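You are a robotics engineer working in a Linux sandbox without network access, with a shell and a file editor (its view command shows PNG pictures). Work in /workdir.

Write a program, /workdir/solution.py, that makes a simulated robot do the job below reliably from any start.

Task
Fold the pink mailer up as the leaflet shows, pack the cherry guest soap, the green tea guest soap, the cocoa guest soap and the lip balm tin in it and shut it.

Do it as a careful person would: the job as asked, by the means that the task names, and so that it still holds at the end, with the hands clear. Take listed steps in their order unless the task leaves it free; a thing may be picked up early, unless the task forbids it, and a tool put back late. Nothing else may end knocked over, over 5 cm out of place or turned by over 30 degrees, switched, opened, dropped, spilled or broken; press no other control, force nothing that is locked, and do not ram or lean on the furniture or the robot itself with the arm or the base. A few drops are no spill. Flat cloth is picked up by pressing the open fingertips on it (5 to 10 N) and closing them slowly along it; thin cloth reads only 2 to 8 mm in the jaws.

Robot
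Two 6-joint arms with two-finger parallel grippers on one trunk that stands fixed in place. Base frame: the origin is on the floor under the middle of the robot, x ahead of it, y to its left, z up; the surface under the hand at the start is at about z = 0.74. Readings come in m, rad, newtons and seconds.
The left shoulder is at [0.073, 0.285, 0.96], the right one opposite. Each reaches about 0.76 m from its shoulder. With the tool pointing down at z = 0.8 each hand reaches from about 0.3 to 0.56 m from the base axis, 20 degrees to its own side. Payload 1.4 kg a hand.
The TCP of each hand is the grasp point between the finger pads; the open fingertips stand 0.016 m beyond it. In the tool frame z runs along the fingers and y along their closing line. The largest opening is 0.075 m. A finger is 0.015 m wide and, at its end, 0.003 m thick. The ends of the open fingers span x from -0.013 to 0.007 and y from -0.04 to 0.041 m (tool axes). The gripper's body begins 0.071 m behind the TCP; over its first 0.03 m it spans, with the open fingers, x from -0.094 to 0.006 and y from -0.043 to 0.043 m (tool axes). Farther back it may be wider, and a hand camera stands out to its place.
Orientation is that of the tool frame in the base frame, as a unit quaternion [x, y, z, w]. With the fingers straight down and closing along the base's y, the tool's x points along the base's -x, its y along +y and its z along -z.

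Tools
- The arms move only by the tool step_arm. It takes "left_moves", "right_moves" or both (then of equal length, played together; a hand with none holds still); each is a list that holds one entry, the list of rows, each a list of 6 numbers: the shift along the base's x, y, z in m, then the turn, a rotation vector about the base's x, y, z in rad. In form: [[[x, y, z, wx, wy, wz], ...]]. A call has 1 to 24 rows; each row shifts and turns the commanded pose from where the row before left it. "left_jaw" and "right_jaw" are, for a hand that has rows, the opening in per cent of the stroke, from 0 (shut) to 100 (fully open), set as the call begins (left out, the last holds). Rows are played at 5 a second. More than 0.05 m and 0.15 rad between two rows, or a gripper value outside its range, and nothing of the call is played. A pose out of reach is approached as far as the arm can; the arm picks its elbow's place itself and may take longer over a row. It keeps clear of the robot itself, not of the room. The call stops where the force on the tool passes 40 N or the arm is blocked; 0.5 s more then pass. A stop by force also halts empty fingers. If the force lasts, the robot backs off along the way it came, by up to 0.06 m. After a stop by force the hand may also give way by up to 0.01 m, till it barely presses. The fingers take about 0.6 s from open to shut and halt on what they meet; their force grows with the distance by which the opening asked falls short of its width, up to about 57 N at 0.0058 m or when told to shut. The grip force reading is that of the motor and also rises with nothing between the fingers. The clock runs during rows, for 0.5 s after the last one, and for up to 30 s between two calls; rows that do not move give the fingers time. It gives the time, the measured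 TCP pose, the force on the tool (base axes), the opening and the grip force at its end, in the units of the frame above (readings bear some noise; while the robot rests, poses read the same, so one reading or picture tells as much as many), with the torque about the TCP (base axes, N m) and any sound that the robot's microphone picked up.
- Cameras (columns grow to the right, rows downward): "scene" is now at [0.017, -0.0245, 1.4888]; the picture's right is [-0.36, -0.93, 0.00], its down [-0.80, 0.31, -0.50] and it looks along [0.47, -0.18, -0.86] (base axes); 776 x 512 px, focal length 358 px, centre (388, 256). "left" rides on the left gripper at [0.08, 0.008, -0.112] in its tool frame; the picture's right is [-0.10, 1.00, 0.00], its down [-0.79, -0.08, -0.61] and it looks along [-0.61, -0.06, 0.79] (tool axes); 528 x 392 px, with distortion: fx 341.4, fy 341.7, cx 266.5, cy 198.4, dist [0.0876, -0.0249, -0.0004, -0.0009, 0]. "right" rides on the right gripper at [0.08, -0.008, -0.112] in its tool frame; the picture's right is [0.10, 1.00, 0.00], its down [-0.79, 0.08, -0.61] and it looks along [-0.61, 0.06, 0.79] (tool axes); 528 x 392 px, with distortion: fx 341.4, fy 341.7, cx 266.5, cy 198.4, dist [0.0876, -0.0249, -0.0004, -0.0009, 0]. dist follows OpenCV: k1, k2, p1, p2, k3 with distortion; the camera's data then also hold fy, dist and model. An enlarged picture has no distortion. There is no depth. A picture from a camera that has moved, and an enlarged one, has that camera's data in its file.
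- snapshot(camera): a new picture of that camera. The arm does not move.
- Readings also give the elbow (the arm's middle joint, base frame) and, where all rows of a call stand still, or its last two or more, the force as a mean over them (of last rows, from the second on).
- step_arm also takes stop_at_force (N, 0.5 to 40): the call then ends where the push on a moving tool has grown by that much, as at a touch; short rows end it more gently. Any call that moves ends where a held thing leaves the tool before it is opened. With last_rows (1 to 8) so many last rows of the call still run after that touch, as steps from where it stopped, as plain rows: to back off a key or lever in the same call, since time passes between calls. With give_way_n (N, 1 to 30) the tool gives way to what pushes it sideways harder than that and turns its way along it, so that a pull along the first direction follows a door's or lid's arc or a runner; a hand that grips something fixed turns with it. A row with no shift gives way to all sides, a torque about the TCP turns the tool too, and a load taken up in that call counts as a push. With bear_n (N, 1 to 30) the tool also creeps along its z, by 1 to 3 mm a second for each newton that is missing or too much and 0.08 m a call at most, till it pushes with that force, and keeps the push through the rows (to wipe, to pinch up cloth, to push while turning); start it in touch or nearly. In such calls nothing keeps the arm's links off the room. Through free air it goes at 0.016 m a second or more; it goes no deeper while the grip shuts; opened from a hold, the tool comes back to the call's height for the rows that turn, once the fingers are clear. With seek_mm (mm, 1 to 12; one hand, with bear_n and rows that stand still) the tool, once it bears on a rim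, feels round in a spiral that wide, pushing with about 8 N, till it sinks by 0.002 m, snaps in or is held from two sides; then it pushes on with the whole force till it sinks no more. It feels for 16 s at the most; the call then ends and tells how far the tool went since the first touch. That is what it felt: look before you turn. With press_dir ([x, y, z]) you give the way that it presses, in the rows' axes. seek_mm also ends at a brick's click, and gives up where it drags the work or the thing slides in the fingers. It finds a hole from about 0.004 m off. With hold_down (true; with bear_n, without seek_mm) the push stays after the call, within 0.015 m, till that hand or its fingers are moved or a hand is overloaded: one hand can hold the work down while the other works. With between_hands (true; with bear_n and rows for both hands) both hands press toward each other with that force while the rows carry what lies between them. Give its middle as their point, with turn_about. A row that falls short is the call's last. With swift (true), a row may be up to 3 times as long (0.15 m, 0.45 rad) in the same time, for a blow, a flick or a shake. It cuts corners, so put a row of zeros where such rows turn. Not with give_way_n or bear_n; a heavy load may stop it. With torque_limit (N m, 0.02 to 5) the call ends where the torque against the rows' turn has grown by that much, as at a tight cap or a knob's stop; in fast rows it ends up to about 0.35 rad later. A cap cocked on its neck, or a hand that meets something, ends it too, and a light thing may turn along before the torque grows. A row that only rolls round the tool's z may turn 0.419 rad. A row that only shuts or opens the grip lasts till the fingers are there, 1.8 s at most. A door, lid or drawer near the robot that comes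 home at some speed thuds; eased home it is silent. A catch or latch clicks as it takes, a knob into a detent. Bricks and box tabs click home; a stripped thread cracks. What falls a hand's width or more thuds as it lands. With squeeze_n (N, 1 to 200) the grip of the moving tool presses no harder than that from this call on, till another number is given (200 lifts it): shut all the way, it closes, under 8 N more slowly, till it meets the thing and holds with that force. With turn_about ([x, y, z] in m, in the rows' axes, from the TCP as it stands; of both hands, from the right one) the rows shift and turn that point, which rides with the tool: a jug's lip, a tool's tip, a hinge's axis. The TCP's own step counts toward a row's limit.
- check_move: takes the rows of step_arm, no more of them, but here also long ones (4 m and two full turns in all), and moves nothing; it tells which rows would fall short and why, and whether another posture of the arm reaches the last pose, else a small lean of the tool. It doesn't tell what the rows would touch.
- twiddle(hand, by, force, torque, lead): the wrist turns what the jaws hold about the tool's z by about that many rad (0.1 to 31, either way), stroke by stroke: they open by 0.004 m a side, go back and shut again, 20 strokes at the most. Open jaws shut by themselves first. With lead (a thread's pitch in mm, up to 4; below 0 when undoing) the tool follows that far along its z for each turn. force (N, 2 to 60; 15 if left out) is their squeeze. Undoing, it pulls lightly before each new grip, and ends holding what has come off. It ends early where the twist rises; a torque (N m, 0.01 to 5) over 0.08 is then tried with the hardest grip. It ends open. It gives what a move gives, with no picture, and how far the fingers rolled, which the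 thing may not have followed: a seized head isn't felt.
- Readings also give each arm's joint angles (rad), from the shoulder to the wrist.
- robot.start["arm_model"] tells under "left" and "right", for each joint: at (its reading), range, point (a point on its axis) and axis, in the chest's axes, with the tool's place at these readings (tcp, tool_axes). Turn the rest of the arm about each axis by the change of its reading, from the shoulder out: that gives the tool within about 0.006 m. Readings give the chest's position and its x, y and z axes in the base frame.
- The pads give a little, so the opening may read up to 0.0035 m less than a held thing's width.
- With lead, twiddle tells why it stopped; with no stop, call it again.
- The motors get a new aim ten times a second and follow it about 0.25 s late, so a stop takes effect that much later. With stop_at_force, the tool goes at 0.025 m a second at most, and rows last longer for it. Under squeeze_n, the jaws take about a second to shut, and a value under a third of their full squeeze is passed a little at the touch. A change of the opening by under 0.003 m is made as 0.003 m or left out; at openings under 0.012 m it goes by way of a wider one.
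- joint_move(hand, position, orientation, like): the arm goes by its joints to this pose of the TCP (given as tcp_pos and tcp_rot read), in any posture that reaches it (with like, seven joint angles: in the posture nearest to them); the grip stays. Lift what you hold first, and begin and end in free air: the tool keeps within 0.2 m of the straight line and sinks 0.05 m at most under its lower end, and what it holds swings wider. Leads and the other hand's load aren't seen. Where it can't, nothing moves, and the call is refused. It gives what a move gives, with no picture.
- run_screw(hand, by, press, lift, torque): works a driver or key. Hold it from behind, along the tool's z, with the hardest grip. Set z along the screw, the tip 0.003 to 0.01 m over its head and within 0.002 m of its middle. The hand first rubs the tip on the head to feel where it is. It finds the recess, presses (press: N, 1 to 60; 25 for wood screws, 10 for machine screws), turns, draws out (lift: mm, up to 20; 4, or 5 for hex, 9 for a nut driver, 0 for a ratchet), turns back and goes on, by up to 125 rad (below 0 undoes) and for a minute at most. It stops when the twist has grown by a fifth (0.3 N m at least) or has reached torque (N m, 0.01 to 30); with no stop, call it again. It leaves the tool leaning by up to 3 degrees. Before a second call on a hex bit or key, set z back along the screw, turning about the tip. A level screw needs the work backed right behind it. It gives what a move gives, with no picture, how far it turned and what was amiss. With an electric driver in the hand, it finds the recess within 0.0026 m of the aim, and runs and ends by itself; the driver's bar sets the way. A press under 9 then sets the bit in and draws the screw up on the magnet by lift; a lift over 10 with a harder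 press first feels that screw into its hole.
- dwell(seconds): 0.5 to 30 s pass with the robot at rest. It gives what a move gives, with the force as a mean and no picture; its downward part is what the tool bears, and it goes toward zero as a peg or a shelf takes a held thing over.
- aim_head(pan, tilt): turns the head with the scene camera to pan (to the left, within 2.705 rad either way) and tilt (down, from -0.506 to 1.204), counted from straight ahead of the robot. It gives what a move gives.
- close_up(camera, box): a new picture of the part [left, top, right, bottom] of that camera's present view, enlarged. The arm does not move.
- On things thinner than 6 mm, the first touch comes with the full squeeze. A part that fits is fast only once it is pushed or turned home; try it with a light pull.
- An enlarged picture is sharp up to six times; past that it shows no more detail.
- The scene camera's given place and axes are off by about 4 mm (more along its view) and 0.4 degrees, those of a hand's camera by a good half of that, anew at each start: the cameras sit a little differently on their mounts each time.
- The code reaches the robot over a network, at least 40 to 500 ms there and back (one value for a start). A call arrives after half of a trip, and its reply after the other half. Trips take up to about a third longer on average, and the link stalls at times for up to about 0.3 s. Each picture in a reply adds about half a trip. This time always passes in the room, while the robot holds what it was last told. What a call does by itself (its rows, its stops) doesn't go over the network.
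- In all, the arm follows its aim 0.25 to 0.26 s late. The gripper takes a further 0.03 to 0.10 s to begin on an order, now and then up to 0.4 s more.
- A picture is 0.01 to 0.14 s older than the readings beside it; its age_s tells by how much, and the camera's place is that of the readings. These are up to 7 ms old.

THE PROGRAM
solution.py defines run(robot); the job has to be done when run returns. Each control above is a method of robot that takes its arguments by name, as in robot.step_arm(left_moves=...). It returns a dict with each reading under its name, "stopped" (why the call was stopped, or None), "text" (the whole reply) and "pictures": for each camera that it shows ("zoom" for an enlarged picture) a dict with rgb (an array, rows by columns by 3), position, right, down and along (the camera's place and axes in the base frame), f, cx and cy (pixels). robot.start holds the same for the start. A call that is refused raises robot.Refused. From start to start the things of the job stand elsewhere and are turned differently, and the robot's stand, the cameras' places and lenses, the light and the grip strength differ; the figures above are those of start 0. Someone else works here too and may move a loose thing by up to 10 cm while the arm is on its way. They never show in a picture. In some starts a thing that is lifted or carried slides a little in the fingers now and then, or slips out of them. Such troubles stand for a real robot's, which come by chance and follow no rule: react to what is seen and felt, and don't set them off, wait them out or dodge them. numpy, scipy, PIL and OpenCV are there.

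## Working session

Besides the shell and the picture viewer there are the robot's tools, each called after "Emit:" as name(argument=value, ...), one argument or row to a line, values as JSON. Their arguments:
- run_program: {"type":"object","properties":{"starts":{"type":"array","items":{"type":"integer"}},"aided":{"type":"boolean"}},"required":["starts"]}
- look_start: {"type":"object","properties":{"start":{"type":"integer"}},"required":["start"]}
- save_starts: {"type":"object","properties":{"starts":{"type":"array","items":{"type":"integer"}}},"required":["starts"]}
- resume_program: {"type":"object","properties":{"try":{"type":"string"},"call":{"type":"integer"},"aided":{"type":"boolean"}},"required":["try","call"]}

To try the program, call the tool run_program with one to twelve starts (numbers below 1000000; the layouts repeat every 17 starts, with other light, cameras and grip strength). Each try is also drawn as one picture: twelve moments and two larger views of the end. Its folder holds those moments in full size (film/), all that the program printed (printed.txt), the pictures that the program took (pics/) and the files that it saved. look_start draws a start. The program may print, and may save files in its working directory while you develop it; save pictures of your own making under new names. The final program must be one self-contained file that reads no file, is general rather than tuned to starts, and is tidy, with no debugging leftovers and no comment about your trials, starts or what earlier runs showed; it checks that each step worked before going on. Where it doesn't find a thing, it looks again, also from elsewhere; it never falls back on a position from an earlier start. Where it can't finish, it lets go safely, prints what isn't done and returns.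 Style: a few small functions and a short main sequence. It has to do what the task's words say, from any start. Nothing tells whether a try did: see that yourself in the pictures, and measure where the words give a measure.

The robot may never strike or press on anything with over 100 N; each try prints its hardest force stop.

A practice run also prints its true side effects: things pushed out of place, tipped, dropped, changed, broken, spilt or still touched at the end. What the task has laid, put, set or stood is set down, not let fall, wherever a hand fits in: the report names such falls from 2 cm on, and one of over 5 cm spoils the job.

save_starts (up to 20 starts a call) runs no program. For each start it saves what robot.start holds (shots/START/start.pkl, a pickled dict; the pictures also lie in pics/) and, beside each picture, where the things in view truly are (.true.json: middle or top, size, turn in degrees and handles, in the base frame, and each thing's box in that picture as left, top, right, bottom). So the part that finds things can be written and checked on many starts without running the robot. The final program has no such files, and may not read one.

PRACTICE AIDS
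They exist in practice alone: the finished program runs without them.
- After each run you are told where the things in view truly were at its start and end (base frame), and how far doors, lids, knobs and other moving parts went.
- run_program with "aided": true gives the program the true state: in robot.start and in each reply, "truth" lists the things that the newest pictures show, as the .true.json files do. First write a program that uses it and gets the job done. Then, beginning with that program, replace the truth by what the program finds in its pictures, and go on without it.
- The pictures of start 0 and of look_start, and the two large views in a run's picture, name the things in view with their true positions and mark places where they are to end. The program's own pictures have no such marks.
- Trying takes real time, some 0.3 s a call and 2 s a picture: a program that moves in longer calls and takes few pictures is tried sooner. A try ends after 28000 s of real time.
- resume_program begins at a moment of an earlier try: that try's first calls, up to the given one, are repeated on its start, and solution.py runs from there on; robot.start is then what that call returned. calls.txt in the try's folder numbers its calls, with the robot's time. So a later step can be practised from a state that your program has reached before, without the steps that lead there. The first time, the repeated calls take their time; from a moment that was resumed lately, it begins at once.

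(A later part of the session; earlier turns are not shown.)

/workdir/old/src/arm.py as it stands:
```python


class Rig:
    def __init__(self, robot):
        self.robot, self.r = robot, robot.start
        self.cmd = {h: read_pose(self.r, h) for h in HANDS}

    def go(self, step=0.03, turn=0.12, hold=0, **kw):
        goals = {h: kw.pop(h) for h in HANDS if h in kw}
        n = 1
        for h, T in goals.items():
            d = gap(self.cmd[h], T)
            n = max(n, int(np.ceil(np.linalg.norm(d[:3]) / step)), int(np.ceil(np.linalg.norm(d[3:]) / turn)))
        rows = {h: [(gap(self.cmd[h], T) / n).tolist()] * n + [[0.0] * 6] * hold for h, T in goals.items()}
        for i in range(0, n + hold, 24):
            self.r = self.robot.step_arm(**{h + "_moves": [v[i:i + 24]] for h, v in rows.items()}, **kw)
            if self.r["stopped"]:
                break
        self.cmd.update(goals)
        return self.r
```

View /workdir/pics/m.png

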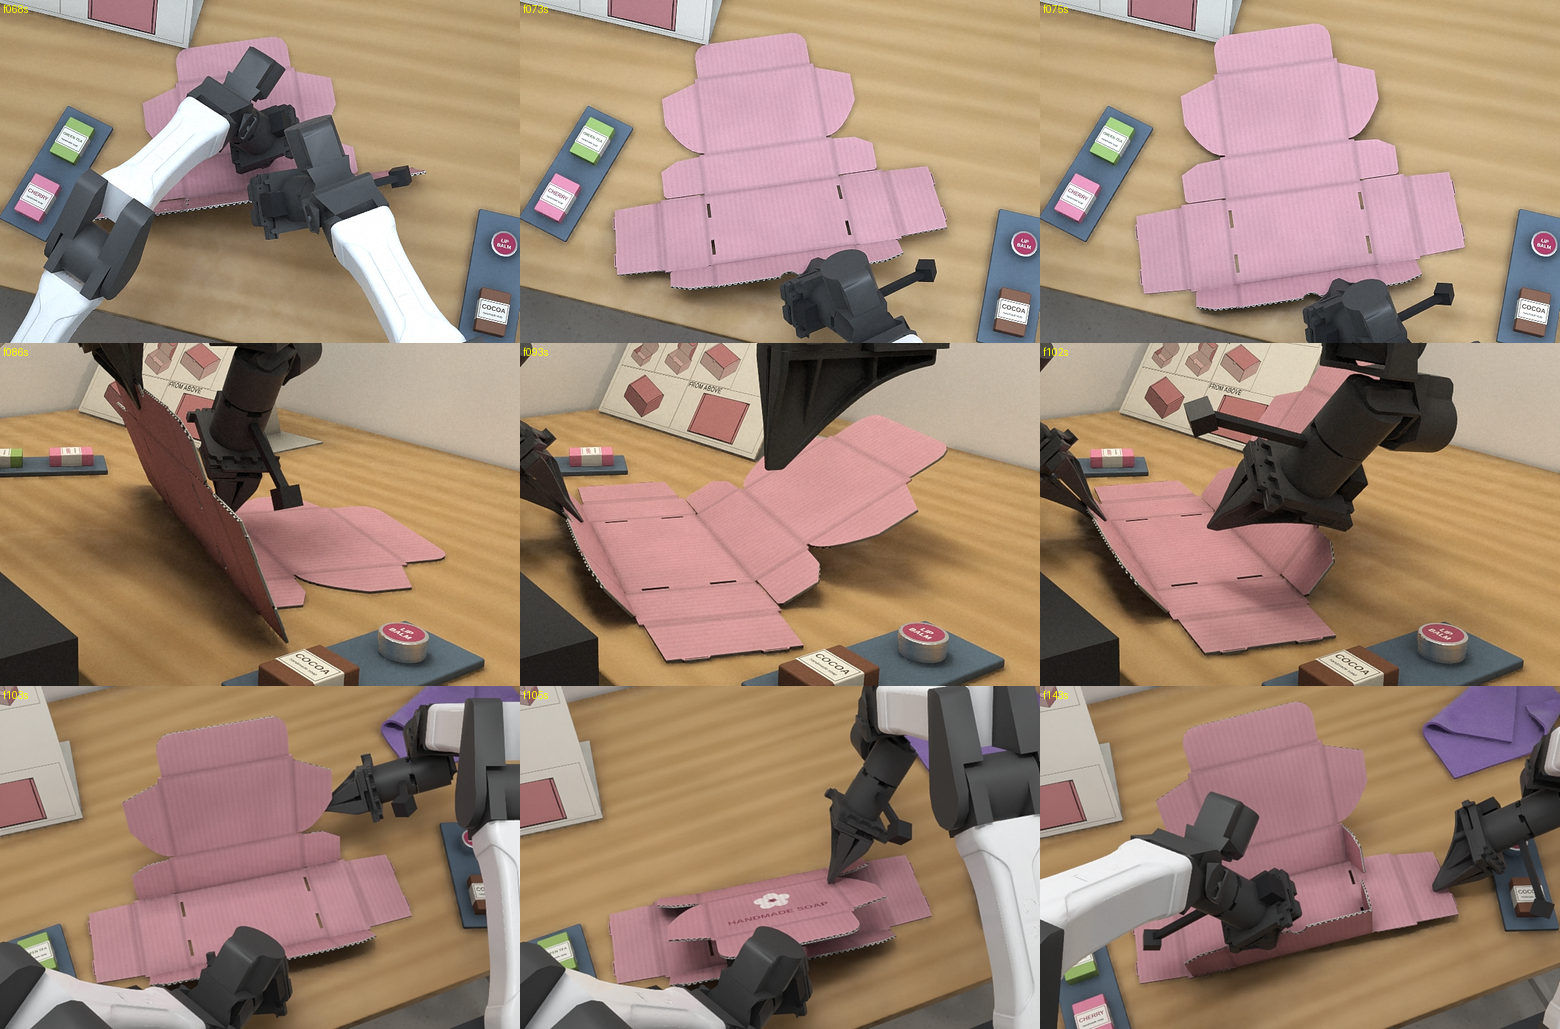

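```bash
cd /workdir && wc -l src/*.py dev.py
```

```text
  101 src/a_math.py
  133 src/b_arm.py
   60 src/c_card.py
  155 src/d_eye.py
  260 src/e_rig.py
  170 src/f_sight.py
  130 src/g_moves.py
  110 src/h_walls.py
  100 src/i_sides.py
   12 src/z_main.py
  115 dev.py
 1346 total
```

```bash
cd /workdir && cat src/a_math.py src/b_arm.py src/c_card.py
```

```text
from collections import namedtuple

import cv2
import numpy as np
from scipy.optimize import least_squares
from scipy.spatial.transform import Rotation

X, Y, Z = np.eye(3)
ZERO = np.zeros(3)
SIDE = {"left": 1, "right": -1}
OTHER = {"left": "right", "right": "left"}
TABLE = 740.0


def spin(v):
    return cv2.Rodrigues(np.asarray(v, float))[0]


def rot(axis, degrees):
    return spin(np.asarray(axis, float) / np.linalg.norm(axis) * np.radians(degrees))


def turns(axis, angle):
    """Rotation matrices about a coordinate axis, for an array of angles in rad."""
    R = np.zeros(np.shape(angle) + (3, 3))
    i, j = (axis + 1) % 3, (axis + 2) % 3
    R[..., axis, axis] = 1
    R[..., i, i] = R[..., j, j] = np.cos(angle)
    R[..., j, i] = np.sin(angle)
    R[..., i, j] = -R[..., j, i]
    return R


def pose(p, R=np.eye(3)):
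    T = np.zeros(np.broadcast_shapes(np.shape(p)[:-1], np.shape(R)[:-2]) + (4, 4))
    T[..., :3, :3], T[..., :3, 3], T[..., 3, 3] = R, p, 1
    return T


def inv(T):
    return pose(-T[:3, :3].T @ T[:3, 3], T[:3, :3].T)


def apply(T, p):
    shift = T[..., None, :3, 3] if T.ndim > 2 else T[:3, 3]
    return np.asarray(p, float) @ np.swapaxes(T[..., :3, :3], -1, -2) + shift


def about(point, R):
    """The turn R about a point."""
    return pose(point - R @ np.asarray(point, float), R)


def gap(A, B):
    """The shift and the rotation vector that lead from one pose to another."""
    return np.r_[B[:3, 3] - A[:3, 3], Rotation.from_matrix(B[:3, :3] @ A[:3, :3].T).as_rotvec()]


def norm(v):
    return np.linalg.norm(v, axis=-1)


def unit(v):
    return v / np.maximum(norm(v), 1e-9)[..., None]


def nudge(x):
    """The pose for a shift and a rotation vector."""
    return pose(x[:3], spin(x[3:6]))


def slide(x, y, degrees):
    """Poses for shifts along the table and turns about the vertical."""
    return pose(np.stack(np.broadcast_arrays(x, y, 0.0), -1), turns(2, np.radians(degrees)))


def grid(*axes):
    return np.stack(np.meshgrid(*axes, indexing="ij"), -1).reshape(-1, len(axes))


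def between(A, B, count):
    """So many poses on the straight way from A, the last of them B."""
    d = gap(A, B)
    return np.array([pose(A[:3, 3] + f * d[:3], spin(f * d[3:]) @ A[:3, :3]) for f in np.linspace(0, 1, count + 1)[1:]])


def azimuth(v):
    return np.degrees(np.arctan2(v[..., 1], v[..., 0]))


def ramp(x, low, high):
    return np.clip((x - low) / (high - low), 0, 1)


class Trouble(Exception):
    pass


def require(condition, complaint):
    if not condition:
        raise Trouble(complaint)


# The arms. The working point of a hand is the middle between its fingertips.
DOWN = np.diag([-1.0, 1.0, -1.0])
UPPER, FORE, CRANK, WRIST = 263.93, 245.0, 60.06, 74.73
TIP, TCP = np.array([44.0, 0.0, 181.56]), pose([0, 0, -16.0])
LOW = np.array([-2.583, -1.536, 0.5, -1.536, -1.536, -2.059])
HIGH = np.array([3.019, 2.059, 3.054, 1.536, 1.536, 2.059])
STIFFNESS = np.array([80, 80, 80, 10, 10, 10]) * 1000.0
FRICTION = np.radians([0.3, 0.8, 0.5, 0.5, 0.4, 0.3])
SHELF = np.array([[-1000, -440, 795], [162, 440, 860]])

# Spheres that cover an arm: link (6 hand, 3 wrist, 2 forearm), x, y, z, radius, and whether it rides on a finger.
# Those with a y have a twin on the other side.
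BALLS = [(6, 0, 1, -5, 5, 1), (6, -1, 2, -15, 7, 1), (6, -4, 2, -26, 9, 1), (6, -17, 2, -26, 6, 1), (6, -3, 3, -42, 9, 1),
         (6, -16, 3, -42, 9, 1), (6, -30, 3, -40, 7, 1), (6, -4, 6, -60, 11, 1), (6, -24, 6, -60, 11, 1),
         (6, -46, 6, -58, 10, 1), (6, -6, 10, -80, 13, 1), (6, -35, 10, -78, 13, 1), (6, -62, 10, -76, 13, 1),
         (6, -85, 12, -79, 13, 1), (6, -10, 30, -100, 15, 0), (6, -44, 30, -100, 15, 0), (6, -82, 30, -101, 15, 0),
         (6, -10, 0, -100, 15, 0), (6, -84, 0, -111, 20, 0), (6, -44, 0, -134, 31, 0), (6, -45, 0, -177, 33, 0),
         (6, 84, 0, -137, 20, 0), (6, 45, 0, -140, 10, 0), (6, 10, 0, -140, 10, 0),
         (3, -73, 0, 78, 30, 0), (3, -71, 0, 51, 30, 0), (3, -5, 0, 4, 49, 0),
         (2, -60, 0, 195, 38, 0), (2, -60, 0, 135, 37, 0), (2, -60, 0, 75, 40, 0)]
BALLS = np.array(BALLS + [(k, x, -y, z, r, -f) for k, x, y, z, r, f in BALLS if y], float)
RADII = BALLS[:, 4]
AT_TIP = (BALLS[:, 0] == 6) & (BALLS[:, 3] > -30)


def shoulder(hand):
    return np.array([60.0, 300.0 * SIDE[hand], 960.0])


def chain(hand, q):
    """The frames of the six joints and of the fingertips, for an array of joint angles."""
    s = SIDE[hand]
    steps = ((shoulder(hand), 2, -s), (20 * X, 1, 1), (UPPER * Z, 1, 1), ([-CRANK, 0, FORE], 1, 1),
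             (WRIST * Z, 0, -s), (0 * Z, 2, -s))
    frames = [np.eye(4)]
    for k, (link, axis, sign) in enumerate(steps):
        frames.append(frames[-1] @ pose(link, turns(axis, sign * q[..., k])))
    return frames[1:] + [frames[-1] @ pose(TIP)]


def joints(hand, T):
    """The joint angles for an array of fingertip poses; out of reach, the elbow's angle falls under its range."""
    s, R = SIDE[hand], T[..., :3, :3]
    w = T[..., :3, 3] - R @ TIP - shoulder(hand)
    yaw = np.arctan2(w[..., 1], w[..., 0])
    R = turns(2, -yaw) @ R
    pitch = np.arctan2(R[..., 0, 2], R[..., 2, 2]) % (2 * np.pi)
    R = turns(1, -pitch) @ R
    r, z = norm(w[..., :2]) - 20 - WRIST * np.sin(pitch), w[..., 2] - WRIST * np.cos(pitch)
    fore = np.hypot(FORE, CRANK)
    c = (r * r + z * z - UPPER ** 2 - fore ** 2) / (2 * UPPER * fore)
    bend = np.arccos(np.clip(c, -1, 1))
    q2 = np.arctan2(r, z) - np.arctan2(fore * np.sin(bend), UPPER + fore * np.cos(bend))
    q3 = bend + np.arctan2(CRANK, FORE) - np.maximum(c - 1, 0) * 10
    return np.stack([-s * yaw, q2, q3, pitch - q2 - q3, -s * np.arctan2(-R[..., 1, 2], R[..., 2, 2]),
                     -s * np.arctan2(-R[..., 0, 1], R[..., 0, 0])], -1)


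def jacobian(hand, q, point=ZERO):
    """How a point of the hand shifts (three columns) and the hand turns (three more) with each joint."""
    frames, s = np.stack(chain(hand, q), -3), SIDE[hand]
    axes = (frames[..., :6, :3, :3] @ np.array([-s * Z, Y, Y, Y, -s * X, -s * Z])[..., None])[..., 0]
    levers = frames[..., 6:, :3, :] @ [*point, 1] - frames[..., :6, :3, 3]
    return np.concatenate([np.cross(axes, levers), axes], -1)


def spheres(hand, q, opening):
    frames, local = chain(hand, q), BALLS[:, 1:4] + np.outer(BALLS[:, 5], Y) * opening / 2
    centres = np.zeros(q.shape[:-1] + (len(BALLS), 3), np.float32)
    for k in (2, 3, 6):
        on = BALLS[:, 0] == k
        centres[..., on, :] = local[on] @ np.swapaxes(frames[k][..., :3, :3], -1, -2) + frames[k][..., None, :3, 3]
    return centres


def shelf_gap(centres):
    to_shelf = norm(np.maximum(0, np.maximum(SHELF[0] - centres, centres - SHELF[1])))
    return (np.minimum(to_shelf, norm(abs(centres) - shoulder("left")) - 62) - RADII).min(-1)


def arm_gap(a, b):
    d = (a * a).sum(-1)[..., :, None] + (b * b).sum(-1)[..., None, :] - 2 * a @ np.swapaxes(b, -1, -2)
    return (np.sqrt(np.maximum(d, 0)) - RADII[:, None] - RADII).min((-1, -2))


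class Arm:
    """One arm: its joints as read and as commanded, and the errors between what is read and what is true."""

    def __init__(self, name, reply):
        self.name, self.errors = name, np.zeros(17)
        self.read(reply)
        self.aim = self.q
        self.mount = TCP @ inv(self.tcp) @ camera_pose(reply["pictures"][name])

    def read(self, reply):
        R = Rotation.from_quat(reply[self.name + "_tcp_rot"]).as_matrix()
        self.tcp = pose(np.array(reply[self.name + "_tcp_pos"]) * 1000, R)
        self.q = joints(self.name, self.tcp @ inv(TCP))
        self.opening, self.squeeze = max(reply[self.name + "_width"] * 1000, 0), reply[self.name + "_finger_force"]

    def stand(self, errors=None):
        e = self.errors if errors is None else errors
        return pose(e[12:15]) @ about(shoulder(self.name), spin([e[15], e[16], 0]))

    def tip(self, q=None, errors=None):
        e = self.errors if errors is None else errors
        return self.stand(e) @ chain(self.name, (self.q if q is None else q) + e[:6])[6]

    def camera(self, q=None, errors=None):
        return self.tip(q, errors) @ self.mount @ nudge((self.errors if errors is None else errors)[6:12])

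    def solve(self, T):
        return joints(self.name, inv(self.stand()) @ T) - self.errors[:6]

    def balls(self, q, opening):
        return apply(self.stand(), spheres(self.name, q + self.errors[:6], opening))

    def body(self):
        """Spheres (rows of centre and radius) around the whole arm as it stands."""
        frames = chain(self.name, self.q)
        upper = np.linspace(frames[1][:3, 3], frames[2][:3, 3], 7)
        return np.r_[np.c_[self.balls(self.q, self.opening), RADII], np.c_[upper, np.full(7, 45)]]

    def leaning(self, q, force, point=ZERO, torque=ZERO):
        """The command that makes the soft joints rest at q while the hand pushes with this force."""
        return q + jacobian(self.name, q, point) @ np.r_[force, torque] / STIFFNESS

    def push(self):
        """The force with which the fingertips push, from how far the joints trail their command."""
        J = jacobian(self.name, self.q)[:, :3]
        return np.linalg.lstsq(J / (STIFFNESS * FRICTION)[:, None], (self.aim - self.q) / FRICTION, rcond=None)[0]


# The mailer as a flat drawing: x toward the lid, y to the left, from the middle of its floor.
# A panel is given by its parent, a point on its crease, the axis about which it folds up, and its outline.
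CARD = 3.0
EAR = [(67.3, 100), (67.3, 156.8), (70.5, 160), (109.8, 160), (122.7, 137), (125.5, 100)]
PANELS = {
    "base": (None, None, None, [(-64, -103.2), (-64, 103.2), (64, 103.2), (64, -103.2)]),
    "front": ("base", (-64, 0), Y, [(-64, -101.3), (-127, -101.3), (-127, -10.3), (-121.5, -9), (-118, -5.5), (-116.5, 0),
                                    (-118, 5.5), (-121.5, 9), (-127, 10.3), (-127, 101.3), (-64, 101.3)]),
    "back": ("base", (64, 0), -Y, [(64, -101.3), (64, 101.3), (127.3, 101.3), (127.3, -101.3)]),
    "lid": ("back", (127.3, 0), -Y, [(127.3, -93.7), (127.3, 93.7), (252, 93.7), (252, -93.7)]),
    "tuck": ("lid", (251, 0), -Y, [(251, -88.3), (251, 88.3), (288, 88.3), (296, 86.7), (303, 82), (307.8, 75), (309.5, 67),
                                   (309.5, -67), (307.8, -75), (303, -82), (296, -86.7), (288, -88.3)]),
}
for _h, _s in SIDE.items():
    for _name, _parent, _v, _shape in (
            ("front_ear", "front", 99.8, [(-u, v) for u, v in EAR]),
            ("back_ear", "back", 99.8, EAR),
            ("outer", "base", 103.2, [(-64.2, 103.2), (-65.3, 110), (-65.3, 167.6), (65.3, 167.6), (65.3, 110), (64.2, 103.2)]),
            ("top", _h + "_outer", 166.4, [(-61.3, 166.4), (-61.2, 173.1), (61.2, 173.1), (61.3, 166.4)]),
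            ("inner", _h + "_top", 173.1, [(-61.2, 173.1), (-58.2, 234.5), (58.2, 234.5), (61.2, 173.1)]),
            ("wing", "lid", 91.4, [(129.8, 91.4), (131, 102), (135.5, 111), (143, 120), (153, 129), (166, 138), (182, 147),
                                   (226.2, 147), (246, 91.4)])):
        PANELS[f"{_h}_{_name}"] = (_parent, (0, _s * _v), _s * X, [(u, _s * v) for u, v in _shape])


def frames(M, angles):
    """Where each panel's part of the flat drawing lies, with the creases at these angles and the floor at M;
    but for a lift of the floor, a swing about its back crease and a roll about a side crease."""
    lift, swing, roll = (angles.get(name, 0.0) for name in ("lift", "swing", "roll"))
    M = M @ pose(lift * Z) @ about([64, 0, CARD / 2], rot(Y, swing)) @ about([0, -103 * np.sign(roll), 0], rot(X, roll))
    out = {}
    for name, (parent, at, axis, _) in PANELS.items():
        out[name] = out[parent] @ about([*at, CARD / 2], rot(axis, angles.get(name, 0.0))) if parent else M
    return out


def hull(outline, tolerance):
    return cv2.approxPolyDP(cv2.convexHull(np.float32(outline), clockwise=False), tolerance, True)[:, 0].astype(float)


def prism(outline, low, high, tolerance=2.0):
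    """The bounding planes (rows of normal and offset) of a convex prism: at least eight sides, then its two faces."""
    corners = hull(outline, tolerance)
    d = np.roll(corners, -1, 0) - corners
    n = np.c_[d[:, 1], -d[:, 0]] / norm(d)[:, None]
    sides = np.c_[n, np.zeros(len(n)), -(n @ np.array(outline).T).max(1)]
    return np.r_[sides[np.arange(max(len(n), 8)) % len(n)], [[0, 0, -1, low], [0, 0, 1, -high]]]


PRISMS = {name: prism(panel[3], 0, CARD) for name, panel in PANELS.items()}


def solid_gap(centres, radii, planes):
    """The least distance between the spheres and the prisms."""
    planes = np.float32(planes).transpose(1, 0, 2)
    d = planes[..., :3] @ np.float32(centres).reshape(-1, 3).T + planes[..., 3:]
    d = np.hypot(np.maximum(d[:8].max(0), 0), np.maximum(d[8:].max(0), 0)).min(0)
    return (d.reshape(centres.shape[:-1]) - radii).min(-1)
```

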